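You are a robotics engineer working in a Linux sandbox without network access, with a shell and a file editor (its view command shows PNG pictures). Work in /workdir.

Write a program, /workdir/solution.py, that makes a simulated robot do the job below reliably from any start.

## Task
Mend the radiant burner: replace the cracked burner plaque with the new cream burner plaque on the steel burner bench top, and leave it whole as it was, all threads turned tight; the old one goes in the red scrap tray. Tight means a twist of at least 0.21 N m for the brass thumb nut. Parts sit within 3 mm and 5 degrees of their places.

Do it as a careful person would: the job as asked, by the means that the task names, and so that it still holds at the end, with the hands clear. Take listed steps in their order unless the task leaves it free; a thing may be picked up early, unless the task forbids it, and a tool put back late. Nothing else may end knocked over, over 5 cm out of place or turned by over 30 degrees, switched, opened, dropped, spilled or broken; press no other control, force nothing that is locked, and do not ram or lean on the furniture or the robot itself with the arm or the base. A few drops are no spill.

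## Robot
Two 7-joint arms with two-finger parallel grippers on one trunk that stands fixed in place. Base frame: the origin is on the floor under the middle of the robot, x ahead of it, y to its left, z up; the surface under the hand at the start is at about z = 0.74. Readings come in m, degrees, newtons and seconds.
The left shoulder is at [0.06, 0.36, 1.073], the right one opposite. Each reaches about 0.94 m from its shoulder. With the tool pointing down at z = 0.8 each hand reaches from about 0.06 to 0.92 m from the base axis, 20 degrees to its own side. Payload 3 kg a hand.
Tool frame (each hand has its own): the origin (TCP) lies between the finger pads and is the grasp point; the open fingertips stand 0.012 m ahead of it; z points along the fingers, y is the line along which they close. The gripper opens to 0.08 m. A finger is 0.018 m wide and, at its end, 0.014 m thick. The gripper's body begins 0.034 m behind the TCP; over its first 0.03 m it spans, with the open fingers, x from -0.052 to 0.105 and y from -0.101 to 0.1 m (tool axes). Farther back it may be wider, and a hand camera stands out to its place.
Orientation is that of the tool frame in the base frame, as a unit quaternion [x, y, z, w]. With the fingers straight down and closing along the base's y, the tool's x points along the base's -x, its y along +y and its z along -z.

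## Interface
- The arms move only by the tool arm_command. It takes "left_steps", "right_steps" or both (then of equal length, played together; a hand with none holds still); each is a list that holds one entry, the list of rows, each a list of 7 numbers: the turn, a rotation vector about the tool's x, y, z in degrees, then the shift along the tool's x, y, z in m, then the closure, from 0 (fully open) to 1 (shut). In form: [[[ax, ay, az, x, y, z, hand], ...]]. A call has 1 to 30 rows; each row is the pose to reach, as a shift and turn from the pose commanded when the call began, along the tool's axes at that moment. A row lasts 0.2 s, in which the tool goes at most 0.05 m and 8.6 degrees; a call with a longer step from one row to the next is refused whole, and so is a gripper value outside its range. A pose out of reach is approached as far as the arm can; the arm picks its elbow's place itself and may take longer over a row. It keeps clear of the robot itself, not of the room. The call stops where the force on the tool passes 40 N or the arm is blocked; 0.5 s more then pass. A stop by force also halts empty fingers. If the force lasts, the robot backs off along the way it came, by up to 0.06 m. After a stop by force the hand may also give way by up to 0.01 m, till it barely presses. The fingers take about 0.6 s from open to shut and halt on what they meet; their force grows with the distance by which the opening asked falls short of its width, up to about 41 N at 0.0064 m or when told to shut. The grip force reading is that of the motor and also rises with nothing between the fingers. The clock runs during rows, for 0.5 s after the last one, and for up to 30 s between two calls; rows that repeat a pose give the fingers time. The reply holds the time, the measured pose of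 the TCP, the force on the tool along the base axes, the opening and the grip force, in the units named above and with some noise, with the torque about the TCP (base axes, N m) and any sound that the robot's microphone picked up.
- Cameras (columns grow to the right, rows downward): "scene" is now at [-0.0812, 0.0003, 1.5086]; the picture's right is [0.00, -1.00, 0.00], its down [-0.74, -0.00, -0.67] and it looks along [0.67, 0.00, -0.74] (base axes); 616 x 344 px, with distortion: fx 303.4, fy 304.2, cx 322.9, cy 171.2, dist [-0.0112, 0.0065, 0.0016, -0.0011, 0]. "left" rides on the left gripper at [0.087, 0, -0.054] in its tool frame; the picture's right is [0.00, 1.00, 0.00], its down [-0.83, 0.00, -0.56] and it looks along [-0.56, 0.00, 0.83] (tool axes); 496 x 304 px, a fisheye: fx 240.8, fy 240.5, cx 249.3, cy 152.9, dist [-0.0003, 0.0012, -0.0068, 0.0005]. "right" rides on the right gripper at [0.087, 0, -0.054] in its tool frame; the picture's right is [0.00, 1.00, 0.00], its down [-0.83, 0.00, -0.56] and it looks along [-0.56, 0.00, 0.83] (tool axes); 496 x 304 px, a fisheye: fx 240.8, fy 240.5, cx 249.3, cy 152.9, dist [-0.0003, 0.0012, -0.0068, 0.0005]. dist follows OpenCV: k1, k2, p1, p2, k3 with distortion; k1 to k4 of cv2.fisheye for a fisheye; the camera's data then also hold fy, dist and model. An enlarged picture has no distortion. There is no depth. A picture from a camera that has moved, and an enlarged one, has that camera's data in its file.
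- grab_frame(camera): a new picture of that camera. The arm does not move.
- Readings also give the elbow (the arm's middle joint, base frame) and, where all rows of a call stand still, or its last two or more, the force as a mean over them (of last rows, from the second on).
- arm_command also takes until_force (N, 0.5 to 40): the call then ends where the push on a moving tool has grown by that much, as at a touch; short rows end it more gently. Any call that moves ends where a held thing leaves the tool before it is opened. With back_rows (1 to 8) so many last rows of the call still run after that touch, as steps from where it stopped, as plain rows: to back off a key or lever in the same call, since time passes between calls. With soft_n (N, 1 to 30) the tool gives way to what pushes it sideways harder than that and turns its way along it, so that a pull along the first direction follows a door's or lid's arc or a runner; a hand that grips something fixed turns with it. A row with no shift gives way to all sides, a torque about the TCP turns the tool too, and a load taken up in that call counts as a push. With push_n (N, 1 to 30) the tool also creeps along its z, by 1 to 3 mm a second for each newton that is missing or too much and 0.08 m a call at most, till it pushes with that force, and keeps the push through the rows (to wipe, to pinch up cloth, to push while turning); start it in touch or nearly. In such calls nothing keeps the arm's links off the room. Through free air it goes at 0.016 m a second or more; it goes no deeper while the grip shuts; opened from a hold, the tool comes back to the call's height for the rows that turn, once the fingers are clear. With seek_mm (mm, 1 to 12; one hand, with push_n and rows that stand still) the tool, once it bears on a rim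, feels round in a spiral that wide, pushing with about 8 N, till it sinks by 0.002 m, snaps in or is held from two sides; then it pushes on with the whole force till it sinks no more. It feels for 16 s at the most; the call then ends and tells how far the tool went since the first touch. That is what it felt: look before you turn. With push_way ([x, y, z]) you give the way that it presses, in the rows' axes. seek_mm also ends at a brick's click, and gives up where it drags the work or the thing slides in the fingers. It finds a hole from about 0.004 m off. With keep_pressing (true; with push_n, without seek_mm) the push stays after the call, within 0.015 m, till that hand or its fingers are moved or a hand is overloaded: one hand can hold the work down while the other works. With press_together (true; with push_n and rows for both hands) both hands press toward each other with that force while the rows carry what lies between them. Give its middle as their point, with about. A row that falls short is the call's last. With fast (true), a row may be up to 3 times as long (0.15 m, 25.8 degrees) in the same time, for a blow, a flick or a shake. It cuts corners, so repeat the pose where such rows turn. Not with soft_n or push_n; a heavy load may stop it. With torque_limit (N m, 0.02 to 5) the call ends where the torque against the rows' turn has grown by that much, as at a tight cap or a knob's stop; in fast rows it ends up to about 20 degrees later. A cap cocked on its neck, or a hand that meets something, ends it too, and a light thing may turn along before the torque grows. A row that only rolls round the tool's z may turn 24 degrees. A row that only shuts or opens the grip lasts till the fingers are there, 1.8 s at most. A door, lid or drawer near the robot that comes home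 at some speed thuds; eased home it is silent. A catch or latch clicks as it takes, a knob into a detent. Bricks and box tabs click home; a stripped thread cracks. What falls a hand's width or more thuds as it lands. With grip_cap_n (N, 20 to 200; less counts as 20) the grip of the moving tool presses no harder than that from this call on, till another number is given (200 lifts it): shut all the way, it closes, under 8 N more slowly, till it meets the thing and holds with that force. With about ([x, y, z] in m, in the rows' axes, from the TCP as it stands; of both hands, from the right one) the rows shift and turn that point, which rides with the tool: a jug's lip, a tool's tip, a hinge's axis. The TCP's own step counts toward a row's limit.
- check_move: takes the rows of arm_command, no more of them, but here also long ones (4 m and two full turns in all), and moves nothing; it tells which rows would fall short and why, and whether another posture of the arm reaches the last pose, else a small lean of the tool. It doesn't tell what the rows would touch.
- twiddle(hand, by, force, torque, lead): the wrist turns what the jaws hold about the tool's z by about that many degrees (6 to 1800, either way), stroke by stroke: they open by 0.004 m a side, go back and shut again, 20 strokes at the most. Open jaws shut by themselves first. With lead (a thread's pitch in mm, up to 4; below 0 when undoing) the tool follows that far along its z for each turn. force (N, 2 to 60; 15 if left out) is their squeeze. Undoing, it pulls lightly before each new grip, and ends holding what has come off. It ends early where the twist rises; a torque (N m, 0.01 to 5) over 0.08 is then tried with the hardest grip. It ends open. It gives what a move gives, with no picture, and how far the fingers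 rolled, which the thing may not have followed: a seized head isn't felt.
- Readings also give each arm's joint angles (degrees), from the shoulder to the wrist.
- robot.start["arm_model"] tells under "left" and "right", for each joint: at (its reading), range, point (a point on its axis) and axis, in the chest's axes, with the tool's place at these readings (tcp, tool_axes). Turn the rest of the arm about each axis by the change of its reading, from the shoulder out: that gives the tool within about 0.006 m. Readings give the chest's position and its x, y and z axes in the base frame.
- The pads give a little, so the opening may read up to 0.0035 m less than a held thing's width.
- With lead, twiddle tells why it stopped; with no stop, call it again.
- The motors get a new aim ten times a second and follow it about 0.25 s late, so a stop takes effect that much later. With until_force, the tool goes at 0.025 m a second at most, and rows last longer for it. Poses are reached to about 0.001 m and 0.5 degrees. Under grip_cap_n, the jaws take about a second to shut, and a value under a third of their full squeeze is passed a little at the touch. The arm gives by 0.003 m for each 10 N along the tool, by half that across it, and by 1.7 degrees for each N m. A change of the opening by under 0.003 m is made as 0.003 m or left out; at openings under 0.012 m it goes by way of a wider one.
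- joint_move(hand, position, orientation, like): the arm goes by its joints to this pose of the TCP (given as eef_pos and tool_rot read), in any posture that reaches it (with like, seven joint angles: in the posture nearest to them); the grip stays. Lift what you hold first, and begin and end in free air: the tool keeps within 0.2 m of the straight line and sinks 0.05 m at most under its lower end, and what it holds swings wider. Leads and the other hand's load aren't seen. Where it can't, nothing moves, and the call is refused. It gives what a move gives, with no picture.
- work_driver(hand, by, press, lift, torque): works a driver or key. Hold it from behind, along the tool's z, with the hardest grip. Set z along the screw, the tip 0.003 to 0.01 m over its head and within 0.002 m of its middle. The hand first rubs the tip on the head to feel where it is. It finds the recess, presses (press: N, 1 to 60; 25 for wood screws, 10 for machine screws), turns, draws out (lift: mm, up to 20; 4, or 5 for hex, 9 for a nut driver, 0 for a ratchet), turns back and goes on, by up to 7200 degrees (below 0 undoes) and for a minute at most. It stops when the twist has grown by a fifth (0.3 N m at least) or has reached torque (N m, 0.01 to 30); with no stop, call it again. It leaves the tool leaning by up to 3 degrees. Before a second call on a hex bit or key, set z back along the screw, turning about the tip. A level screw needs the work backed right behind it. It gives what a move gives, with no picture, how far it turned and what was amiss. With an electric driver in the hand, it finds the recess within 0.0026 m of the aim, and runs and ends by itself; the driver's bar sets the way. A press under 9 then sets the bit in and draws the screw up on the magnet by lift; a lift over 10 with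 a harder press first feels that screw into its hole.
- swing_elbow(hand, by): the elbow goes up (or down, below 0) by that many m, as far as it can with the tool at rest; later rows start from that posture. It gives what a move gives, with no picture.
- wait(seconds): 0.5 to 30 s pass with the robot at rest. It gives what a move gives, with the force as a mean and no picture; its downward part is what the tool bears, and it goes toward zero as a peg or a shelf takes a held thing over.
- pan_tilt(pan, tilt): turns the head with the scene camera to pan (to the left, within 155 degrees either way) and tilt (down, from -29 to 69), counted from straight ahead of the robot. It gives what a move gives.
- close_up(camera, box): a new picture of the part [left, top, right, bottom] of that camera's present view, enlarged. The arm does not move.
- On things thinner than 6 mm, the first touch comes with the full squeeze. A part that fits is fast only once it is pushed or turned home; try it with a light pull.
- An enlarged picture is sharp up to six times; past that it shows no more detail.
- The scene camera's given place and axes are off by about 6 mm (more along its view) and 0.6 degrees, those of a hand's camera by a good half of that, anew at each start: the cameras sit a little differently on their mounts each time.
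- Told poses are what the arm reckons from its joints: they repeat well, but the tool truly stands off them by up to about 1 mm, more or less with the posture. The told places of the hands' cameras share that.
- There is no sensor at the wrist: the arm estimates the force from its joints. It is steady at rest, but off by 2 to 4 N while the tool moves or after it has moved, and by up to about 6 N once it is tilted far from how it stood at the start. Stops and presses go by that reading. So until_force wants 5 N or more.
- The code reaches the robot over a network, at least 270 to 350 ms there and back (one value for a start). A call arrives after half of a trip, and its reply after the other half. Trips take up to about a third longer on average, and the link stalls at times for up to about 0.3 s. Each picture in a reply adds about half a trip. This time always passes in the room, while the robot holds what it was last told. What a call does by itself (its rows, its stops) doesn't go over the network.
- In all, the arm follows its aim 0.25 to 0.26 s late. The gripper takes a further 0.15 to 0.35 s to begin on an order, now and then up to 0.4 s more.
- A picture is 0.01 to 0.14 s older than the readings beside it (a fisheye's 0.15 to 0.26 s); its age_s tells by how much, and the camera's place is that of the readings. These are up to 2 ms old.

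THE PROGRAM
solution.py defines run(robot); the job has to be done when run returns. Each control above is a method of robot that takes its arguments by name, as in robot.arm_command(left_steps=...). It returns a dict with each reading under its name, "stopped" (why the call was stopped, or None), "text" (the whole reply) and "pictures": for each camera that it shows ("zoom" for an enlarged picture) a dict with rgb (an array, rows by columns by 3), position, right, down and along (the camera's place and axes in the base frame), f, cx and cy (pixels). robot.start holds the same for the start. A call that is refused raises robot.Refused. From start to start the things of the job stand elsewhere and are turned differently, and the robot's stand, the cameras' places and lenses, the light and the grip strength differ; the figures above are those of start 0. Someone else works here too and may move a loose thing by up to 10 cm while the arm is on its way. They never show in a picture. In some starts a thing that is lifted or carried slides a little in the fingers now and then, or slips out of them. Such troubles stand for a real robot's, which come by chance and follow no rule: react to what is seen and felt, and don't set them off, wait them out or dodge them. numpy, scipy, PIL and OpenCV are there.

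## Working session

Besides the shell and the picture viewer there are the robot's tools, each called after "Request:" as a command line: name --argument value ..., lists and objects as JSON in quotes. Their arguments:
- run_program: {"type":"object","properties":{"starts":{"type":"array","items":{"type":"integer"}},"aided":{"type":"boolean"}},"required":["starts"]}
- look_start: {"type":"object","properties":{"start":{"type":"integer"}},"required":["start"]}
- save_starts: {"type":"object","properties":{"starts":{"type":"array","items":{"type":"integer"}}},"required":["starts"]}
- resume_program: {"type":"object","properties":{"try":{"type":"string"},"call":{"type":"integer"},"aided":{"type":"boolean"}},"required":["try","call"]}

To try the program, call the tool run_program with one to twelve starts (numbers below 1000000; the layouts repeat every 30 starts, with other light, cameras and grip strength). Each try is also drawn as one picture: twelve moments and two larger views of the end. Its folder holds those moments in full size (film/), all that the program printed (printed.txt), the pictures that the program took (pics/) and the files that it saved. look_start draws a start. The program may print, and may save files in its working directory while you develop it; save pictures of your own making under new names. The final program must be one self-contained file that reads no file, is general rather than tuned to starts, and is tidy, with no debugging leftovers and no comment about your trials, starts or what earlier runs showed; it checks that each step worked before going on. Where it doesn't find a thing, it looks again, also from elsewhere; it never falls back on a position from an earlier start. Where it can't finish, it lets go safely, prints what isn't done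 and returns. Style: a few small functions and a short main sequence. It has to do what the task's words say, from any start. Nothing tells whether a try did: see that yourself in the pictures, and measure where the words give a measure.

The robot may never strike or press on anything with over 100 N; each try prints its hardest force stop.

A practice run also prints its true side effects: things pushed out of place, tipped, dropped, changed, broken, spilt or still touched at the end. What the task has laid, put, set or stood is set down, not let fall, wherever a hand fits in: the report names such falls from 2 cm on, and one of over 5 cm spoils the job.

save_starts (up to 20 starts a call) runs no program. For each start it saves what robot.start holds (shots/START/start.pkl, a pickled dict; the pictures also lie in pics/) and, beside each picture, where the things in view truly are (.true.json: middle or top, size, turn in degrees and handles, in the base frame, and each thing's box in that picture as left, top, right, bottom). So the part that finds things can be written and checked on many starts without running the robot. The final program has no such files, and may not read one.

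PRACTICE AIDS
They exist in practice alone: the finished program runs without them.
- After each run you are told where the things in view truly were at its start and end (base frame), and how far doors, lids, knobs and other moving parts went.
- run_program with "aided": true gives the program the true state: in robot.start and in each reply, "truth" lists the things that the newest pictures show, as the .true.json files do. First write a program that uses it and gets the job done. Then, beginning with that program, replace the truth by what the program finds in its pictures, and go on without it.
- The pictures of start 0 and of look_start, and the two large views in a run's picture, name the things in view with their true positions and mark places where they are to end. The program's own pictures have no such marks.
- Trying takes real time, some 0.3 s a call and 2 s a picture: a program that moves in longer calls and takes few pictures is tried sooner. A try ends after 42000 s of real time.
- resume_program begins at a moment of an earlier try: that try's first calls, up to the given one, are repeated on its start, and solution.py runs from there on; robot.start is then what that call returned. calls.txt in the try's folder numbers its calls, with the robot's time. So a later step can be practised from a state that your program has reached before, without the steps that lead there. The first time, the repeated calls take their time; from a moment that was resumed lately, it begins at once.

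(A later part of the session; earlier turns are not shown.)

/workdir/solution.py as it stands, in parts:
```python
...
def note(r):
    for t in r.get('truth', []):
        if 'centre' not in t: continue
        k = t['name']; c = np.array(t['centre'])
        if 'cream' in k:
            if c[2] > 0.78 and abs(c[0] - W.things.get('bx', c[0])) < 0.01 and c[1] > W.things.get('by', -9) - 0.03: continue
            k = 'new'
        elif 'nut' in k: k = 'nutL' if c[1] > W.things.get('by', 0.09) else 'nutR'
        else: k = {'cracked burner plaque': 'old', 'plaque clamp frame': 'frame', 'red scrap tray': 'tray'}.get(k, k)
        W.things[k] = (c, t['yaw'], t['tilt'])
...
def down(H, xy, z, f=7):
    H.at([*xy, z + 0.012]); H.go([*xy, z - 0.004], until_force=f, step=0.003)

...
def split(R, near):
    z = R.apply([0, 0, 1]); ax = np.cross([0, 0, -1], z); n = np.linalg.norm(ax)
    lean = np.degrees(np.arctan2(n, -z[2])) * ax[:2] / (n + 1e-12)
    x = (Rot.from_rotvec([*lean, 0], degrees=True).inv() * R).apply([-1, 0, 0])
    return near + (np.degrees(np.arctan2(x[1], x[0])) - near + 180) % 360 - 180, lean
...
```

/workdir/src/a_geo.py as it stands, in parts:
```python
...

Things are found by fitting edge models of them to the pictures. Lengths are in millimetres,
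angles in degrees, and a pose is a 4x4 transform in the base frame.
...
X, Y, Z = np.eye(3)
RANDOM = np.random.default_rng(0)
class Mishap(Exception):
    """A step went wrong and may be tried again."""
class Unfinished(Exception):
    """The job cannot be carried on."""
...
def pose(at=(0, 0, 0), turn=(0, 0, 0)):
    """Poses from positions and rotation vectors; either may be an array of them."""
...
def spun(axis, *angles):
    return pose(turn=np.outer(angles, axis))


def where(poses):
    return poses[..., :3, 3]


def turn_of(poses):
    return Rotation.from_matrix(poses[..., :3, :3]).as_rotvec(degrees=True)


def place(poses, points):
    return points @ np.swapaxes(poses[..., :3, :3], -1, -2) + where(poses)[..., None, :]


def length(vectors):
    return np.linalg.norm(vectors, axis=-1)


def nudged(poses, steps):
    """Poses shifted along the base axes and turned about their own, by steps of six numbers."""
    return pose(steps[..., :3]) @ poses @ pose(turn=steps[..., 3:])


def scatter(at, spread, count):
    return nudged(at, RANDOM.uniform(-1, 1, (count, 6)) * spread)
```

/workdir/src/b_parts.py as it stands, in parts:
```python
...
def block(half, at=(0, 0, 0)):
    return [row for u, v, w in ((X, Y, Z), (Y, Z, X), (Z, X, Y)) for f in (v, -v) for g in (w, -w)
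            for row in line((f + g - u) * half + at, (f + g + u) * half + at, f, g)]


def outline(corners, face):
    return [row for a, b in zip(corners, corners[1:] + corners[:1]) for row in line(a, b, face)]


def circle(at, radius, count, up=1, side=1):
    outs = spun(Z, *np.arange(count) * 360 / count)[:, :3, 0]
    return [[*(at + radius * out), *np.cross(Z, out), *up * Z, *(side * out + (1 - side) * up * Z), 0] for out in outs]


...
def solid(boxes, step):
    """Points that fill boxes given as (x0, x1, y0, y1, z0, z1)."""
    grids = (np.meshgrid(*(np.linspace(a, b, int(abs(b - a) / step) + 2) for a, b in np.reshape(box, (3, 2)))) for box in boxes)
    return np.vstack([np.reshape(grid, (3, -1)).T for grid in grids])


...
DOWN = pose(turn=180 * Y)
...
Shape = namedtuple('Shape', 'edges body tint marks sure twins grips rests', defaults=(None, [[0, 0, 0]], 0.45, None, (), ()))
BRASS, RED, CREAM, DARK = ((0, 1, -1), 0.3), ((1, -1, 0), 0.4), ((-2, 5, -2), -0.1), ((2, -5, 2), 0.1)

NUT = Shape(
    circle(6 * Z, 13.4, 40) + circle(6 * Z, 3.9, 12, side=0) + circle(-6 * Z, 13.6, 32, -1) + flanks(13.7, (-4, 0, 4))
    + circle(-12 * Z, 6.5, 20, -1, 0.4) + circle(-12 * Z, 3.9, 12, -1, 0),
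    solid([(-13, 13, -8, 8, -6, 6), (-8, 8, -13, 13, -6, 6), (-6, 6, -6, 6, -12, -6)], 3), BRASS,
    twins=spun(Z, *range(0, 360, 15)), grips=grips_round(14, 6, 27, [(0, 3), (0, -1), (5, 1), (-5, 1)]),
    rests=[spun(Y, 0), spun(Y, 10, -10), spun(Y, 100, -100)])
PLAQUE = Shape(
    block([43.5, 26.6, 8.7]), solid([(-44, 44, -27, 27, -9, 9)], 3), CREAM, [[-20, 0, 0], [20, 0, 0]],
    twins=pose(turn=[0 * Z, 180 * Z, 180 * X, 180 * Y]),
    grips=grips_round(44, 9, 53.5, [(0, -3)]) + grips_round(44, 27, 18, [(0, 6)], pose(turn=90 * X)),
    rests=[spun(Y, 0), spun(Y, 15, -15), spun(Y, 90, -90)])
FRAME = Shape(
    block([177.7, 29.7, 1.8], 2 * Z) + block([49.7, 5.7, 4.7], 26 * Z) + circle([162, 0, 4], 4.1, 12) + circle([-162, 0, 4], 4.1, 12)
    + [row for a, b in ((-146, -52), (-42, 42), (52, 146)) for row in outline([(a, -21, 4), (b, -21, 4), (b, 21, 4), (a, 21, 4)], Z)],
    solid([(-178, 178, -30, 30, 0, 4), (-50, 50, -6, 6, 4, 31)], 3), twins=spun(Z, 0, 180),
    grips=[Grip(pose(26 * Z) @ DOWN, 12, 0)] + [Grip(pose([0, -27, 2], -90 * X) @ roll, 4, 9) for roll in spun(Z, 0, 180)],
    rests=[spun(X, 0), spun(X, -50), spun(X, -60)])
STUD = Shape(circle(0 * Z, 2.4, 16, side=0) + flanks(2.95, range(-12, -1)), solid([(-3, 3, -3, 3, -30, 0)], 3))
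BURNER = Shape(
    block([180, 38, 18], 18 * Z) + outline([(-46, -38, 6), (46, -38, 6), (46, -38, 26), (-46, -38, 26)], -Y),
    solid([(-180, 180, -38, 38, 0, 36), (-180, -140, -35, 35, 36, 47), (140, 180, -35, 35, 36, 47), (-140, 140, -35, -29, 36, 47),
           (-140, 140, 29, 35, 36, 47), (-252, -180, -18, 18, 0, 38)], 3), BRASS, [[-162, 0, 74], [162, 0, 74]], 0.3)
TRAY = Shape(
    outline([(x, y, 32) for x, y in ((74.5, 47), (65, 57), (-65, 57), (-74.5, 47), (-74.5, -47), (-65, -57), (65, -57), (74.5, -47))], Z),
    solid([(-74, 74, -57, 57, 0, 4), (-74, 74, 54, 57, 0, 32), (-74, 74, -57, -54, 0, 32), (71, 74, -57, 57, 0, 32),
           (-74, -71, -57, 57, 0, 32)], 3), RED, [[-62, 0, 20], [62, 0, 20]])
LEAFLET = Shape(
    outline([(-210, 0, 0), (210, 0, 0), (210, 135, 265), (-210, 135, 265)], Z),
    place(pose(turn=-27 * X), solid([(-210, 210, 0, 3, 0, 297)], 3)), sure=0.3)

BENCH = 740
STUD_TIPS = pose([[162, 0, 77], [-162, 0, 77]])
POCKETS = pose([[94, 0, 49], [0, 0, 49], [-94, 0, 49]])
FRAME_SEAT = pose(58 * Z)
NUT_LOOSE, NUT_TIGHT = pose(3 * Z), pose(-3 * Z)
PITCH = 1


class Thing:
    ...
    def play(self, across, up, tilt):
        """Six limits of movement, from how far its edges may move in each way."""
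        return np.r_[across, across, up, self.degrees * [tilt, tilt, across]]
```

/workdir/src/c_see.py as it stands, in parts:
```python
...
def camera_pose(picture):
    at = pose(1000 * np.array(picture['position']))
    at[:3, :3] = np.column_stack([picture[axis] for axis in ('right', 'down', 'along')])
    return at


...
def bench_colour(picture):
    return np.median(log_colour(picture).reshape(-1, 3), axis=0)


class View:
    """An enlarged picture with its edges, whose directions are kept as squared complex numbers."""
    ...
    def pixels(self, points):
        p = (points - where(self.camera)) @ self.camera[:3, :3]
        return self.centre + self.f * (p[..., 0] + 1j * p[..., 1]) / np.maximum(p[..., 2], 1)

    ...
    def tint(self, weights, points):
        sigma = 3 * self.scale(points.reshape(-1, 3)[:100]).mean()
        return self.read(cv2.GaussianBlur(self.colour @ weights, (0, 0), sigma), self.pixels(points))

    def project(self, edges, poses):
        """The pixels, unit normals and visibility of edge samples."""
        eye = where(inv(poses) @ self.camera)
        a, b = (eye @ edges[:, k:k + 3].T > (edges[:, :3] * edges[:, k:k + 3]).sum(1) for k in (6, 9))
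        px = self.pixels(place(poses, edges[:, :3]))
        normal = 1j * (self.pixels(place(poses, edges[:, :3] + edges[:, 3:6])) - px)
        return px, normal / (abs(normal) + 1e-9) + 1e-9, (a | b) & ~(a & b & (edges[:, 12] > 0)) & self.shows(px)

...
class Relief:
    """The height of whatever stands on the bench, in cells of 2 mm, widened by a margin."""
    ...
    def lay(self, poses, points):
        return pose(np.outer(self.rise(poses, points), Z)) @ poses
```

```bash
cd /workdir/src && python - <<'E'
s=open('b_parts.py').read()
s=s.replace("((2, -5, 2), 0.1)","((2, -5, 2), -0.05)")
s=s.replace("""    block([180, 38, 18], 18 * Z) + outline([(-46, -38, 6), (46, -38, 6), (46, -38, 26), (-46, -38, 26)], -Y),
""","""    outline([(-180, -38, 0), (180, -38, 0), (180, -38, 36), (-180, -38, 36)], -Y) + circle([162, 0, 80], 14, 20) + circle([-162, 0, 80], 14, 20)
    + outline([(-46, -38, 6), (46, -38, 6), (46, -38, 26), (-46, -38, 26)], -Y),
""")
s=s.replace("""    place(pose(turn=-27 * X), solid([(-210, 210, 0, 3, 0, 297)], 3)), sure=0.3)
""","""    np.vstack(place(pose([0, 135, 265], [27 * X, -27 * X]), solid([(-210, 210, -1, 1, -297, 0)], 3))), sure=0.3)
""")
s=s.replace("""STUD_TIPS = pose([[162, 0, 77], [-162, 0, 77]])
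POCKETS = pose([[94, 0, 49], [0, 0, 49], [-94, 0, 49]])
FRAME_SEAT = pose(58 * Z)
NUT_LOOSE, NUT_TIGHT = pose(3 * Z), pose(-3 * Z)
PITCH = 1
""","""STUDS, POCKETS = (162, -162), (94, 0, -94)  # along the burner, from its middle
PLAQUE_SEAT, FRAME_SEAT, STUD_TIP, NUT_TIGHT, NUT_LOOSE = 49, 58, 77, 74, 80  # over the bench
PITCH = 1
""")
s+='''    def tilt(self):
        return np.degrees(np.arccos(min(1, (self.at @ self.shape.twins)[:, 2, 2].max())))


''' 
s=s.replace("* [tilt, tilt, across]]\n\n\n    def tilt","* [tilt, tilt, across]]\n\n    def tilt")
open('b_parts.py','w').write(s)
s=open('c_see.py').read()
s=s.replace('''    def project(self''','''    def blank(self, things):
        """Forgets the edges in the parts of the picture that these things fill."""
        mask = np.zeros(self.edges.shape, np.uint8)
        for thing in things:
            self_px = self.pixels(place(thing.at, thing.shape.body))
            cv2.fillConvexPoly(mask, cv2.convexHull(np.int32(np.c_[self_px.real, self_px.imag])), 1)
        self.edges[cv2.dilate(mask, np.ones((5, 5))) > 0] = 0

    def project(self'''.replace('self_px','px'))
open('c_see.py','w').write(s)
s=open('a_geo.py').read()
s=s.replace('''def nudged(''','''def raised(poses, by):
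    return pose(np.multiply.outer(by, Z)) @ poses


def nudged(''')
open('a_geo.py','w').write(s)
s=open('c_see.py').read()
s=s.replace("return pose(np.outer(self.rise(poses, points), Z)) @ poses","return raised(poses, self.rise(poses, points))")
open('c_see.py','w').write(s)
E
cat > d_hand.py <<'E'
# ---------------------------------------------------------------- moving

OPEN, SHUT = 80, 0
BACK = pose(-25 * Z)
GRIPPER = np.vstack([
    solid([(-30, 30, -101, 101, -120, -39), (-30, 30, -60, 60, -39, -34), (-52, -30, -45, 45, -120, -45),
           (30, 98, -20, 20, -68, -47), (30, 112, -20, 20, -110, -68)], 8),
    solid([(-70, 50, -55, 55, -300, -95)], 25)])
FINGER = solid([(-9, 9, 0, 15, 6, 12), (-9, 9, 0, 20, -10, 6), (-9, 9, 0, 27, -34, -10)], 6)


def gripper(opening):
    finger = FINGER + opening / 2 * Y
    return np.vstack([GRIPPER, finger, finger * [1, -1, 1]])


class Hand:
    def __init__(self, robot, side, sign):
        self.robot, self.side, self.sign = robot, side, sign
        self.shoulder = np.array([60, 360 * sign])
        self.home = pose([420, 520 * sign, 1000]) @ DOWN
        self.opening, self.held, self.grip = OPEN, None, None
        self.read(robot.start)
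        self.lens = robot.start['pictures'][side]
        self.camera, self.mount = inv(self.at) @ camera_pose(self.lens), np.eye(4)
        self.grey = bench_colour(self.lens)

    def read(self, reply):
        turn = Rotation.from_quat(reply[self.side + '_tool_rot']).as_rotvec(degrees=True)
        self.at = pose(1000 * np.array(reply[self.side + '_eef_pos']), turn)
        self.width = 1000 * reply[self.side + '_width']

    def heading(self, points):
        return np.degrees(np.arctan2(points[..., 1] - self.shoulder[1], points[..., 0] - self.shoulder[0]))

    def yaw(self, poses):
        """The tool's turn about the vertical, counted the way the wrist can reach it."""
        yaw = np.degrees(np.arctan2(-poses[..., 1, 0] - poses[..., 0, 1], poses[..., 1, 1] - poses[..., 0, 0]))
        middle = self.heading(where(poses)) - 45 * self.sign
        return middle + (yaw - middle + 180) % 360 - 180

    def strain(self, poses):
        """How awkward these tool poses are for the arm; infinite beyond its range."""
        reach = length((where(poses) - 207 * poses[..., :3, 2])[..., :2] - self.shoulder)
        twist = self.yaw(poses) - self.heading(where(poses))
        lean = np.degrees(np.arccos(np.clip(-poses[..., 2, 2], -1, 1)))
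        cost = (reach / 600) ** 6 + (300 / reach) ** 4 + abs(twist) / 90 + lean / 5
        return np.where((reach < 800) & (abs(twist + 45 * self.sign) < 155) & (lean < 56), cost, np.inf)

    def sweep(self, start, end, step, bow=0):
        """Poses from start to end, bowed towards the robot by that much."""
        roll = (self.yaw(start) - self.yaw(end)) * Z
        move = inv(start) @ end @ pose(turn=-roll)
        shift, swing = where(move), turn_of(move)
        t = np.linspace(0, 1, 2 + int(max((length(shift) + 2 * bow) / step, (length(swing) + length(roll)) / 7.5)))[:, None]
        return pose(-bow * np.sin(np.pi * t) * X) @ start @ pose(t * shift, t * swing) @ pose(turn=t * roll)

    def rows(self, moves):
        closure = np.full(len(moves), 1 - self.opening / OPEN)
        return {self.side + '_steps': [np.c_[turn_of(moves), where(moves) / 1000, closure].tolist()]}

    def send(self, moves, **options):
        """Plays poses given in the tool's axes. Tells whether they were played to the end."""
        reply = self.robot.arm_command(**self.rows(moves), **options)
        self.read(reply)
        if self.held:
            self.held.at = self.at @ inv(self.grip.tool)
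            if self.width < 0.6 * self.grip.width:
                name, self.held = self.held.name, None
                raise Mishap(f'the {name} slipped out of the fingers')
        return not reply['stopped']

    def reaches(self, *targets):
        ends = [self.at, *targets]
        legs = [self.sweep(start, end, 10) for start, end in zip(ends, targets)]
        path = np.vstack([leg[np.linspace(0, len(leg) - 1, 7).astype(int)[1:]] for leg in legs])
        return 'every row is in reach' in self.robot.check_move(**self.rows(inv(self.at) @ path))['text']

    def follow(self, path, **options):
        path = np.vstack([path[1:], path[-1:]])
        return all(self.send(inv(self.at) @ some, **options) for some in np.array_split(path, len(path) // 21 + 1))

    def go(self, target, step=25):
        if not self.follow(self.sweep(self.at, target, step)) or length(where(self.at) - where(target)) > 8:
            raise Mishap(f'the {self.side} arm did not get where it should')

    def feel(self, target, step=3, force=7):
        """Goes towards a pose till the tool touches something. Returns how far it stays short of it."""
        self.follow(self.sweep(self.at, target, step), until_force=force)
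        return length(where(self.at) - where(target))

    def settle(self, target):
        self.go(target)
        for _ in range(5):
            error = inv(self.at) @ target
            if length(where(error)) < 0.25 and length(turn_of(error)) < 0.12:
                break
            self.send(pose([0.6 * where(error)] * 2, 0.6 * turn_of(error)))

    def jaws(self, opening):
        self.opening = opening
        if opening > SHUT:
            self.held = None
        self.send(spun(Z, 0, 0))

    def screw(self, by, step=24, **options):
        """Rolls the wrist, following the thread while the jaws are shut."""
        turns = np.outer(np.linspace(0, by, int(np.ceil(abs(by) / step)) + 1), Z)
        return self.send(pose(turns * PITCH / 360 * (self.opening == SHUT), turns), **options)

    def view(self, point, radius):
        """An enlarged picture of what lies round a point."""
        p = place(inv(self.at @ self.camera @ self.mount), point[None])[0]
        middle = [self.lens['cx'], self.lens['cy']] + self.lens['f'] * np.arctan2(length(p[:2]), p[2]) * p[:2] / length(p[:2])
        half = self.lens['f'] * np.arctan(radius / length(p))
        size = np.array(self.lens['rgb'].shape[1::-1])
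        box = np.r_[np.clip(middle - half, 0, size - 40), np.clip(middle + half, 40, size)].astype(int)
        return View(self.robot.close_up(camera=self.side, box=box.tolist())['pictures']['zoom'], self.grey, self.mount)


E
cat > e_bench.py <<'E'
Plan = namedtuple('Plan', 'cost hand grip take goal')


class Bench:
    """The hands, the things they know of, and how to find and move them."""

    def __init__(self, robot):
        self.robot, self.things = robot, []
        self.hands = [Hand(robot, 'right', -1), Hand(robot, 'left', 1)]

    def relief(self, margin, without=None):
        return Relief([thing for thing in self.things if thing is not without], margin)

    def nearest_hand(self, point):
        return min(self.hands, key=lambda hand: length(point[:2] - hand.shoulder))

    def cross(self, hand, target, opening):
        """Up, across at the least height that clears everything, and down."""
        relief, points = self.relief(16, hand.held), gripper(OPEN)
        if hand.held:
            points = np.vstack([points, place(inv(hand.grip.tool), hand.held.edges[:, :3])])
        routes = {bow: hand.sweep(hand.at, target, 25, bow) for bow in (0, 80, 160)}
        for route in routes.values():
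            route[:, 2, 3] = route[:, 2, 3].max()
            route[:, 2, 3] += max(0, relief.rise(route, points).max() + 18)
        route = routes[min(routes, key=lambda bow: routes[bow][0, 2, 3] + bow / 4)]
        if route[0, 2, 3] > hand.at[2, 3] + 3:
            hand.go(route[0])
        hand.opening = opening
        if not hand.follow(route):
            raise Mishap(f'something is in the way of the {hand.side} arm')
        if route[0, 2, 3] > target[2, 3] + 3:
            hand.go(target)

    def make_room(self, hand=None):
        for other in self.hands:
            if other is not hand and length(where(other.at) - where(other.home)) > 10:
                self.cross(other, other.home, OPEN)

    def travel(self, hand, target, opening):
        self.make_room(hand)
        self.cross(hand, target, opening)

    def let_go(self):
        """Lowers whatever the jaws hold till it rests, and draws the hands back from it."""
        for hand in self.hands:
            if hand.opening == SHUT and hand.width > 2:
                hand.held = None
                hand.feel(raised(hand.at, BENCH + 12 - hand.at[2, 3]))
                hand.jaws(min(hand.width + 10, OPEN))
            if hand.at[2, 3] < BENCH + 120:
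                hand.feel(hand.at @ BACK, force=15)

    # ------------------------------------------------------------ finding

    def overview(self, pan=0):
        self.make_room()
        self.robot.pan_tilt(pan=pan, tilt=49)
        height, width = self.robot.start['pictures']['scene']['rgb'].shape[:2]
        picture = self.robot.close_up(camera='scene', box=[(width - height) // 2, 0, (width + height) // 2, height])['pictures']['zoom']
        return View(picture, bench_colour(picture))

    def look(self, hand, point, radius, twist, aside=0):
        """A picture of what lies round a point, with the wrist at that twist and the hand that far aside."""
        away = max(140, 1.7 * radius)
        tool = pose(point + aside, (hand.heading(point) + twist) * Z) @ DOWN
        tool = tool @ pose(away * np.array([0.47, 0, -0.88]) - where(hand.camera))
        out = tool[:2, 3] - hand.shoulder
        tool[:2, 3] = hand.shoulder + out * np.clip(length(out), 300, 760) / length(out)
        self.travel(hand, raised(tool, max(0, self.relief(16).rise(tool[None], gripper(OPEN))[0] + 18)), OPEN)
        return hand.view(point, radius)

    def inspect(self, thing, hand=None, slack=15):
        """Measures a thing from two sides. Tells whether it is about where it was thought to be."""
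        hand, twist = hand or self.nearest_hand(where(thing.at)), RANDOM.uniform(-25, 25)
        views = [self.look(hand, where(thing.at), thing.radius + slack + 5, twist + side) for side in (-45, 45)]
        at, support = search(thing, views, scatter(thing.at, thing.play(slack, 3, 2), 8000), thing.play(1.5, 1.5, 1.5))
        if support > thing.shape.sure:
            thing.at = at
        return support > thing.shape.sure

    def guesses(self, thing):
        """Poses that a lost thing may have, from ever farther round its last place."""
        last, relief = thing.at, self.relief(0, thing)
        yaw = np.degrees(np.arctan2(last[1, 0], last[0, 0]))
        middle = np.r_[where(last)[:2], BENCH + 20]

        def seeds(centre, spread, tumble, count=300000):
            spin = yaw + 180 * RANDOM.uniform(-1, 1, count) ** 3
            tips = tumble * RANDOM.uniform(-180, 180, (count, 3)) * RANDOM.permuted(np.tile([1, 0.1], (count, 1)), axis=1)[:, [0, 1, 0]] * [1, 1, 0]
            poses = scatter(pose(centre), [spread, spread, 0, 0, 0, 0], count) @ spun(Z, *spin) @ pose(turn=tips)
            return relief.lay(poses, RANDOM.permutation(thing.edges)[:80, :3])

        def near(centre, twists):
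            views = [self.look(self.nearest_hand(centre), centre, 160, twist) for twist in twists]
            for tumble in (0, 1):
                yield search(thing, views, seeds(centre, 150, tumble), thing.play(2, 2, 2), 3)

        yield from near(middle, (-45, 45))
        yield from near(middle, (-105, 105))
        view = self.overview()
        view.blank(other for other in self.things if other is not thing)
        for tumble in (0, 1):
            at, support = search(thing, [view], seeds(middle, 400, tumble), thing.play(3, 0, 2), 3)
            if support:
                yield from near(where(at), (-45, 45))
        for step in place(spun(Z, *range(0, 360, 60)), 200 * X[None])[:, 0]:
            yield from near(middle + step, (-45, 45))

    def locate(self, thing):
        if self.inspect(thing):
            return
        for at, support in self.guesses(thing):
            if support > 0.6 * thing.shape.sure:
                thing.at = at
                if self.inspect(thing, slack=8):
                    return
        raise Unfinished(f'the {thing.name} is nowhere to be seen')

    def calibrate(self, hand, nut):
        """Works out how a hand's camera sits on its mount, from views all round a seated nut."""
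        height, sights = nut.at[2, 3], []

        def misses(x):
            mount, errors = pose(3 * x[:3], 0.3 * x[3:6]), [x[:6]]
            for told, seen in sights:
                p = place(inv(told @ mount), np.array([[*x[6:], height]]))[0]
                errors += [(p * length(seen) / length(p) - seen) / 0.2, [(length(p) - length(seen)) / 1.5]]
            return np.concatenate(errors)

        for k, twist in enumerate(np.linspace(-105, 105, 9)):
            view = self.look(hand, where(nut.at), 45 if len(sights) < 2 else 25, twist, place(spun(Z, 140 * k)[0], np.array([[35, 0, k % 2 * 30]]))[0])
            at, support = search(nut, [view], scatter(nut.at, nut.play(28, 6, 0), 20000), nut.play(1.5, 1.5, 0))
            if support > nut.shape.sure:
                sights.append((view.told, where(inv(view.camera) @ at)))
                fit = least_squares(misses, np.r_[np.zeros(6), where(at)[:2]], loss='soft_l1', f_scale=2)
                hand.mount, nut.at = pose(3 * fit.x[:3], 0.3 * fit.x[3:6]), pose([*fit.x[6:], height])
        return len(sights) >= 6 and np.median(abs(fit.fun)) < 2

    # ------------------------------------------------------------ carrying

    def plan(self, thing, goals, near):
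        """The easiest way to take a thing to any of the goal poses, or None."""
        relief, plans = self.relief(2, thing), []

        def easiest(hand, grip, poses, cost):
            cost = cost + hand.strain(poses @ grip.tool) + RANDOM.uniform(0, 0.1, len(poses))
            order = [k for k in np.argsort(cost)[:100] if cost[k] < np.inf]
            rise = relief.rise(poses[order] @ grip.tool, gripper(grip.width + 10)) if order else []
            return next(((cost[k], poses[k]) for k, needed in zip(order, rise) if needed < 0.5), (np.inf, None))

        for hand in self.hands:
            for grip in thing.shape.grips:
                taking, take = easiest(hand, grip, thing.at @ thing.shape.twins, grip.cost)
                if take is not None:
                    turning = abs(hand.yaw(goals @ grip.tool) - hand.yaw(take @ grip.tool)) / 60
                    putting, goal = easiest(hand, grip, goals, turning + length(where(goals) - near) / 40)
                    plans += [] if goal is None else [Plan(taking + putting, hand, grip, take, goal)]
        for plan in sorted(plans, key=lambda plan: plan.cost)[:20]:
            self.make_room(plan.hand)
            take, put = plan.take @ plan.grip.tool, plan.goal @ plan.grip.tool
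            if plan.hand.reaches(raised(take, 50), take, raised(take, 50), raised(put, 50), put):
                return plan
        return None

    def plan_rest(self, thing, near):
        """A way to set a thing down on free bench near a point, as nearly upright as can be."""
        burner, relief = self.things[0], self.relief(24, thing)
        x, y = np.mgrid[-400:401:20, -320:-60:20].reshape(2, -1)
        spots = burner.at @ pose(np.c_[x, y, 0 * x])
        for rests in thing.shape.rests:
            lying = (spun(Z, *range(0, 360, 15))[:, None] @ rests).reshape(-1, 4, 4)
            lying = raised(lying, -place(lying, thing.edges[:, :3])[..., 2].min(1))
            goals = (spots[:, None] @ lying).reshape(-1, 4, 4)
            plan = self.plan(thing, goals[relief.rise(goals, thing.edges[::2, :3]) < 0.5], near)
            if plan:
                return plan
        raise Mishap(f'there is no way to take hold of the {thing.name}')

    def pick_up(self, hand, thing, grip):
        self.travel(hand, thing.at @ grip.tool @ BACK, grip.width + 10)
        view = hand.view(where(thing.at), min(thing.radius + 15, 90))
        at, support = search(thing, [view], scatter(thing.at, thing.play(3, 0, 0), 500), thing.play(1, 0.1, 0.1))
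        if support < 0.6 * thing.shape.sure:
            raise Mishap(f'the {thing.name} is no longer where it was')
        hand.settle(at @ grip.tool @ BACK)
        if hand.feel(at @ grip.tool, force=8) > 3:
            raise Mishap(f'the fingers do not get round the {thing.name}')
        hand.jaws(SHUT)
        if abs(hand.width - grip.width) > 3.5:
            raise Mishap(f'the fingers have not got the {thing.name}')
        offset = where(inv(at @ grip.tool) @ hand.at) * [1, 0, 1]
        hand.held, hand.grip = thing, grip._replace(tool=grip.tool @ pose(offset))
        lifted = raised(hand.at, 22)
        if hand.feel(lifted, 5, 18) > 5:
            raise Mishap(f'the {thing.name} does not come free')

    def put_down(self, hand, goal):
        """Lowers the held thing into a pose by feel. Tells whether it got there."""
        thing = hand.held
        self.travel(hand, raised(goal @ hand.grip.tool, 38), SHUT)
        view = hand.view(where(thing.at) + 0.3 * min(thing.radius, 100) * hand.at[:3, 0], min(thing.radius + 15, 75))
        at, support = search(thing, [view], scatter(raised(thing.at, -7), thing.play(0.5, 9, 0.5), 1000), thing.play(0.3, 2, 0.5))
        if support > 0.6 * thing.shape.sure:
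            hand.grip = hand.grip._replace(tool=inv(at) @ hand.at)
        entry = self.relief(2, thing).rise(goal[None], thing.edges[:, :3])[0] + 4
        for attempt in range(4):
            target = scatter(goal, thing.play(0.8 * (attempt > 0), 0, 0), 1)[0] @ hand.grip.tool
            hand.settle(raised(target, entry))
            if hand.feel(raised(target, -4), 2) > 6.5:
                hand.send(spun(Z, 0, 0, 0), push_n=6, seek_mm=3, push_way=(-hand.at[2, :3]).tolist())
                hand.feel(raised(hand.at, target[2, 3] - 4 - hand.at[2, 3]), 2)
            if thing.at[2, 3] < goal[2, 3] + 2.5:
                return True
            hand.feel(raised(hand.at, target[2, 3] + entry - hand.at[2, 3]), force=15)
        return False

    def carry(self, thing, plan):
        """Takes a thing to its goal, or back to where it lay if it will not go in."""
        hand, thing.at = plan.hand, plan.take
        self.pick_up(hand, thing, plan.grip)
        if not (self.put_down(hand, plan.goal) or self.put_down(hand, plan.take)):
            raise Mishap(f'the {thing.name} cannot be set down')
        hand.jaws(plan.grip.width + 10)
        hand.go(hand.at @ BACK, 10)


E
cat > f_job.py <<'E'
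# ---------------------------------------------------------------- the job
# Each step looks first. It returns True if it finds its work done, and else works towards it.

class Job(Bench):
    def seat(self, along, height):
        """The pose of a place on the line between the studs."""
        a, b = (where(stud.at) for stud in self.studs)
        x, y, _ = b + (a - b) * (along - STUDS[1]) / (STUDS[0] - STUDS[1])
        return pose([x, y, BENCH + height], np.degrees(np.arctan2(a[1] - b[1], a[0] - b[0])) * Z)

    def spot(self, view, name, shape, at, spread):
        thing = Thing(name, shape)
        thing.at, support = search(thing, [view], scatter(at, spread, 600000), thing.play(3, 0, 0), 3)
        if support < 0.7 * shape.sure:
            raise Mishap(f'the {name} does not show')
        view.blank([thing])
        self.things.append(thing)
        return thing

    def survey(self):
        self.things = []
        view = self.overview(next(self.pans))
        middle, facing = np.array([600, 0, BENCH]), -90 * Z
        burner = self.spot(view, 'burner', BURNER, pose(middle, facing), [350, 480, 0, 0, 0, 60])
        self.studs = [Thing('stud', STUD, burner.at @ pose([x, 0, STUD_TIP])) for x in STUDS]
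        self.nuts = [Thing('thumb nut', NUT, self.seat(x, NUT_TIGHT)) for x in STUDS]
        self.frame = Thing('frame', FRAME, self.seat(0, FRAME_SEAT))
        plaques = [Thing('plaque', PLAQUE, self.seat(x, PLAQUE_SEAT)) for x in POCKETS]
        cracked = np.argmin(view.tint(np.float32(CREAM[0]), np.array([where(plaque.at) + 9 * Z for plaque in plaques])))
        self.pocket = POCKETS[cracked]
        self.old = plaques[cracked] = Thing('cracked plaque', PLAQUE._replace(tint=DARK), plaques[cracked].at)
        self.things += [*self.studs, *self.nuts, self.frame, *plaques]
        view.blank(self.things)
        self.spot(view, 'leaflet', LEAFLET, burner.at @ pose(150 * Y), [100, 250, 0, 0, 0, 25])
        self.tray = self.spot(view, 'scrap tray', TRAY, pose(middle), [350, 480, 0, 0, 0, 90])
        self.new = self.spot(view, 'new plaque', PLAQUE, pose(middle + 9 * Z), [350, 480, 0, 0, 0, 90])
        return True

    def take_bearings(self):
        """Calibrates the hands' cameras, and corrects the survey by where they see the nuts."""
        for hand in self.hands:
            if not self.calibrate(hand, min(self.nuts, key=lambda nut: length(where(nut.at)[:2] - hand.shoulder))):
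                return False
        if not all(self.inspect(nut, slack=25) for nut in self.nuts):
            return False
        for stud, nut in zip(self.studs, self.nuts):
            stud.at = pose(where(nut.at) + (STUD_TIP - NUT_TIGHT) * Z)
        correction = self.seat(0, 0) @ inv(self.things[0].at)
        for thing in self.things:
            if thing not in self.studs + self.nuts:
                thing.at = correction @ thing.at
        return True

    def straddle(self, nut, yaw):
        """Puts the open fingers of the nearer hand round a nut that is on its stud."""
        hand = self.nearest_hand(where(nut.at))
        target = pose(where(nut.at) + 3 * Z, (hand.heading(where(nut.at)) + yaw) * Z) @ DOWN
        self.travel(hand, target @ BACK, 40)
        hand.settle(target @ BACK)
        if hand.feel(target, force=8) > 3:
            raise Mishap('the fingers do not get round the thumb nut')
        hand.settle(target)
        return hand

    def stroke(self, hand, by, **options):
        """Grips the nut, turns it, lets go and swings back. Tells whether the turn went all the way."""
        start = hand.yaw(hand.at)
        hand.jaws(SHUT)
        if abs(hand.width - 27) > 3.5:
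            raise Mishap('the fingers have not got the thumb nut')
        free = hand.screw(by, **options)
        hand.jaws(38)
        hand.screw(hand.yaw(hand.at) - start)
        return free

    def unscrew(self, nut):
        self.locate(nut)
        if length(where(nut.at)[:2] - where(self.studs[self.nuts.index(nut)].at)[:2]) > 5:
            return True
        hand = self.straddle(nut, -84)
        for _ in range(2 + max(0, round((BENCH + NUT_LOOSE - nut.at[2, 3]) / PITCH * 360 / 168))):
            self.stroke(hand, -168)
        hand.jaws(SHUT)
        start = hand.at
        free = hand.feel(raised(start, 6), 1.5, 8) < 1.5
        hand.feel(start)
        hand.jaws(38)
        hand.go(hand.at @ BACK, 10)
        nut.at = pose([*where(nut.at)[:2], start[2, 3] - 3])
        return free

    def park(self, thing, near):
        self.locate(thing)
        if thing.tilt() < 5 and place(thing.at, thing.edges[:, :3])[:, 2].min() < BENCH + 2.5:
            return True
        self.carry(thing, self.plan_rest(thing, place(self.things[0].at, np.array([near]))[0]))
        return False

    def scrap(self, thing):
        self.locate(self.tray)
        self.locate(thing)
        if (abs(where(inv(self.tray.at) @ thing.at)) < [55, 40, 36]).all():
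            return True
        goals = (pose([*where(self.tray.at)[:2], BENCH + 13]) @ pose(turn=turn_of(self.tray.at) * Z) @ spun(Z, 90, 80, 100, 0, 15, -15))
        goals = (goals[:, None] @ thing.shape.twins).reshape(-1, 4, 4)
        self.carry(thing, self.plan(thing, goals, where(self.tray.at)) or self.plan_rest(thing, where(self.tray.at)))
        return False

    def fit(self, thing, along, height, sink=0):
        self.locate(thing)
        seat = self.seat(along, height)
        miss = where(thing.at) - where(seat)
        if length(miss[:2]) < 3 and -2 - sink < miss[2] < 2 and thing.tilt() < 4:
            return True
        plan = self.plan(thing, seat @ thing.shape.twins, where(seat))
        if plan:
            for stud in self.studs:
                if length(where(stud.at) - where(seat)) < 200:
                    self.inspect(stud, plan.hand, 4) or self.inspect(stud, plan.hand, 12)
            plan = plan._replace(goal=self.seat(along, height) @ inv(seat) @ plan.goal)
        self.carry(thing, plan or self.plan_rest(thing, where(seat)))
        return False

    def tighten(self, nut, along):
        if not self.fit(nut, along, NUT_LOOSE, NUT_LOOSE - NUT_TIGHT):
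            return False
        hand = self.straddle(nut, 84)
        for _ in range(4 + max(0, round((nut.at[2, 3] - BENCH - NUT_TIGHT) / PITCH * 360 / 168))):
            if not self.stroke(hand, 168, torque_limit=0.3):
                break
        tight = not self.stroke(hand, 60, step=4, torque_limit=0.3)
        nut.at = pose([*where(nut.at)[:2], hand.at[2, 3] - 3])
        hand.go(hand.at @ BACK, 10)
        return tight and self.inspect(nut) and nut.at[2, 3] < BENCH + NUT_TIGHT + 1.5

    def persist(self, step):
        for _ in range(10):
            try:
                if step():
                    return
            except (Mishap, self.robot.Refused) as mishap:
                print(f'Trying again: {mishap}.')
                self.let_go()
        raise Unfinished('it failed ten times')


def run(robot):
    job = Job(robot)
    job.pans = iter([0, 15, -15] * 4)
    steps = [
        ('find the things', job.survey),
        ('measure the burner', job.take_bearings),
        ('undo the first nut', lambda: job.unscrew(job.nuts[0])),
        ('set the first nut aside', lambda: job.park(job.nuts[0], [250, -110, 0])),
        ('undo the second nut', lambda: job.unscrew(job.nuts[1])),
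        ('set the second nut aside', lambda: job.park(job.nuts[1], [-270, -110, 0])),
        ('lift the frame off', lambda: job.park(job.frame, [-job.pocket / 2, -150, 0])),
        ('put the cracked plaque in the tray', lambda: job.scrap(job.old)),
        ('fit the new plaque', lambda: job.fit(job.new, job.pocket, PLAQUE_SEAT)),
        ('put the frame back', lambda: job.fit(job.frame, 0, FRAME_SEAT)),
        ('tighten the first nut', lambda: job.tighten(job.nuts[0], STUDS[0])),
        ('tighten the second nut', lambda: job.tighten(job.nuts[1], STUDS[1]))]
    try:
        while steps:
            job.persist(steps[0][1])
            steps.pop(0)
        print('The burner is mended.')
    except Unfinished as why:
        print(f'Stopped because {why}. Not done: ' + '; '.join(name for name, _ in steps) + '.')
    job.persist(lambda: job.make_room() or True)
E
cat > /workdir/dev.py <<'E'


# ======== development wrapper
import builtins, pickle, time, traceback, os
class D: n=0; reply=None; truth={}; robot=None; clock=0; save=True; t0=time.time()
def print(*a):
    with open('log.txt','a') as f: builtins.print('%6.1f'%D.clock,*a,file=f)
def r1(x,k=1): return str(np.round(np.array(x,float),k).tolist()).replace(' ','')
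def yaw_of(at): return np.degrees(np.arctan2(at[1,0],at[0,0]))
class Spy:
    def __init__(s,robot): s.r=robot; s.start=robot.start; s.Refused=robot.Refused
    def __getattr__(s,k):
        def f(**kw):
            try: r=getattr(s.r,k)(**kw)
            except s.Refused as e: print('REFUSED',k,e); raise
            D.clock=r.get('clock',D.clock); D.reply=r
            if r.get('truth'): D.truth=r['truth']
            o={a:b for a,b in kw.items() if 'steps' not in a}
            extra=[l for l in r['text'].split('\n') if not l.startswith(('chest','head','left_','right_','clock','left joints','right joints','stops so'))]
            if k=='arm_command':
                side='left' if 'left_steps' in kw else 'right'
                with open('moves.txt','a') as g: builtins.print('%6.1f'%D.clock,side[0],len(kw[side+'_steps'][0]),o,r1(1000*np.array(r[side+'_eef_pos'])),r[side+'_tool_rot'],r[side+'_width'],r[side+'_contact_force'],r[side+'_wrist_torque'],r1(r[side+'_joint angles'],0),extra,file=g)
                if extra and not (len(extra)==1 and ('until_force' in o) and 'touch' in extra[0]): print('   |',side[0],o,r1(1000*np.array(r[side+'_eef_pos'])),' / '.join(extra)[:260])
            if k=='check_move' and 'every row is in reach' not in r['text']: print('   check:',r['text'][:200].replace('\n',' '))
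            return r
        return f
_View=View.__init__
def vinit(s,picture,grey,mount=np.eye(4)):
    _View(s,picture,grey,mount); s.raw=(picture,grey,mount)
View.__init__=vinit
_search=search
KEY={'thumb nut':'nut','frame':'frame','cracked plaque':'cracked','new plaque':'cream','scrap tray':'tray','burner':'frame','stud':'body'}
def true_of(thing,at):
    out=[]
    for t in D.truth or []:
        if KEY.get(thing.name,'??') in t['name']:
            c=1000*np.array(t.get('centre',t.get('top')),float); R=pose(turn=t['yaw']*Z)[:3,:3]
            if thing.name=='stud': out+=[(c+R@[36+x,0,38.5],t) for x in (162,-162)]
            else: out.append((c-at[:3,:3]@{'thumb nut':[0,0,-3],'frame':[0,0,15.5],'scrap tray':[0,0,4],'burner':[0,0,73.5]}.get(thing.name,[0,0,0]),t))
    return min(out,key=lambda o:length(o[0]-where(at))) if out else (None,None)
def search(thing,views,seeds,play,blur=2):
    import sys; t0=time.time(); at,s=_search(thing,views,seeds,play,blur); D.n+=1; who=sys._getframe(1).f_code.co_name
    msg='none'
    if at is not None:
        c,t=true_of(thing,at)
        msg='%s yaw %.1f tilt %.1f'%(r1(where(at)),yaw_of(at),np.degrees(np.arccos(np.clip(at[2,2],-1,1))))
        if t: msg+=' | err %s yaw %s tilt %s'%(r1(where(at)-c),t['yaw'],t.get('tilt'))
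    print('  S%03d'%D.n,who,thing.name,'%.2f'%s,msg,'%.0fs'%(time.time()-t0))
    if D.save: pickle.dump(dict(name=thing.name,who=who,views=[v.raw for v in views],at=at,s=s,was=thing.at,truth=D.truth,things=[(t.name,t.at) for t in D.job.things]),open('s%03d.pkl'%D.n,'wb'))
    return at,s
def wrap(cls,name,after):
    f=getattr(cls,name)
    def g(s,*a,**k):
        r=f(s,*a,**k); after(s,r,*a,**k); return r
    setattr(cls,name,g)
wrap(Bench,'__init__',lambda s,r,*a:setattr(D,'job',s))
wrap(Bench,'calibrate',lambda s,r,h,n:print('CAL',h.side,r,r1(where(h.mount),2),r1(turn_of(h.mount),2)))
wrap(Bench,'plan',lambda s,p,t,*a:print('PLAN',t.name,p and ('%.1f %s take %s yaw %.0f lean %.0f put %s yaw %.0f lean %.0f'%(p.cost,p.hand.side,*[v for q in (p.take@p.grip.tool,p.goal@p.grip.tool) for v in (r1(where(q),0),p.hand.yaw(q),np.degrees(np.arccos(np.clip(-q[2,2],-1,1))))]))))
wrap(Bench,'pick_up',lambda s,r,h,t,g:print('PICKED',t.name,'w %.1f'%h.width))
wrap(Bench,'put_down',lambda s,r,h,goal:print('PUT',r,r1(where(h.held.at)-where(goal))))
for _n in ('unscrew','park','scrap','fit','tighten'): wrap(Job,_n,lambda s,r,t,*a,_n=_n:print('STEP',_n,t.name,r,'real %.0f'%(time.time()-D.t0)))
_run=run
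def run(robot):
    try: _run(Spy(robot))
    except Exception: print(traceback.format_exc())
    builtins.print(''.join(l for l in open('log.txt') if any(k in l for k in ('Trying','Stopped','mended','Error')))[-700:])
E
cd /workdir; cat > mk.sh <<'E'
#!/bin/sh
# mk.sh [extra dev files]: builds solution.py
cd /workdir; cat src/[a-z]_*.py "$@" > solution.py; python -c "compile(open('/workdir/solution.py').read(),'s','exec')"; wc -l solution.py
E
chmod +x mk.sh; ./mk.sh dev.py; grep -h "CHECK" runs/017_start15/log.txt | head -2 | cut -c1-400
```

```text
908 solution.py
CHECK [ 0.48  -0.006  0.9  ] {'stopped': None, 'text': 'every row is in reach', 'every row is in reach': ''}
CHECK [0.48  0.003 0.9  ] {'stopped': None, 'text': 'every row is in reach', 'every row is in reach': ''}
```

Request:
run_program --starts '[35]' --aided true

```text
start 35: the program ran to its end; ended at 1914 s after 885 calls; force stops 21, the hardest at 48 N; side effects: none; picture: runs/018_start35/film.png
truly, at the start (base frame, m): cream burner plaque middle [0.625, 0.284, 0.789], turned -90.0 degrees; cream burner plaque middle [0.625, 0.19, 0.789], turned -90.0 degrees; cream burner plaque middle [0.492, 0.004, 0.749], turned -48.0 degrees; plaque clamp frame middle [0.625, 0.19, 0.813], turned -90.0 degrees; brass thumb nut middle [0.625, 0.352, 0.811], turned -90.0 degrees; brass thumb nut middle [0.625, 0.028, 0.811], turned -90.0 degrees; cracked burner plaque middle [0.625, 0.096, 0.789], turned -90.0 degrees; red scrap tray top [0.778, -0.018, 0.744], turned -100.0 degrees; radiant burner body middle [0.625, 0.226, 0.778], turned -90.0 degrees; red scrap tray middle [0.778, -0.018, 0.756], turned -100.0 degrees; leaflet middle [0.864, 0.305, 0.873], turned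 -84.0 degrees
truly, at the end (base frame, m): cream burner plaque middle [0.623, 0.283, 0.789], turned -90.0 degrees; cream burner plaque middle [0.623, 0.189, 0.789], turned -90.0 degrees; cream burner plaque middle [0.522, 0.064, 0.749], turned -51.0 degrees; plaque clamp frame middle [0.486, 0.269, 0.765], turned -76.0 degrees; brass thumb nut middle [0.524, 0.451, 0.749], turned -77.0 degrees; brass thumb nut middle [0.504, -0.09, 0.749], turned -102.0 degrees; cracked burner plaque middle [0.779, -0.017, 0.753], turned -179.0 degrees; red scrap tray top [0.778, -0.018, 0.744], turned -100.0 degrees
laque.
1807.3 Trying again: there is no way to take hold of the new plaque.
1821.1 Trying again: there is no way to take hold of the new plaque.
1833.8 Trying again: there is no way to take hold of the new plaque.
1847.9 Trying again: there is no way to take hold of the new plaque.
1861.0 Trying again: there is no way to take hold of the new plaque.
1874.8 Trying again: there is no way to take hold of the new plaque.
1887.5 Trying again: there is no way to take hold of the new plaque.
1900.8 Trying again: there is no way to take hold of the new plaque.
1904.8 Stopped because it failed ten times. Not done: fit the new plaque; put the frame back; tighten the first nut; tighten the second nut.
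```

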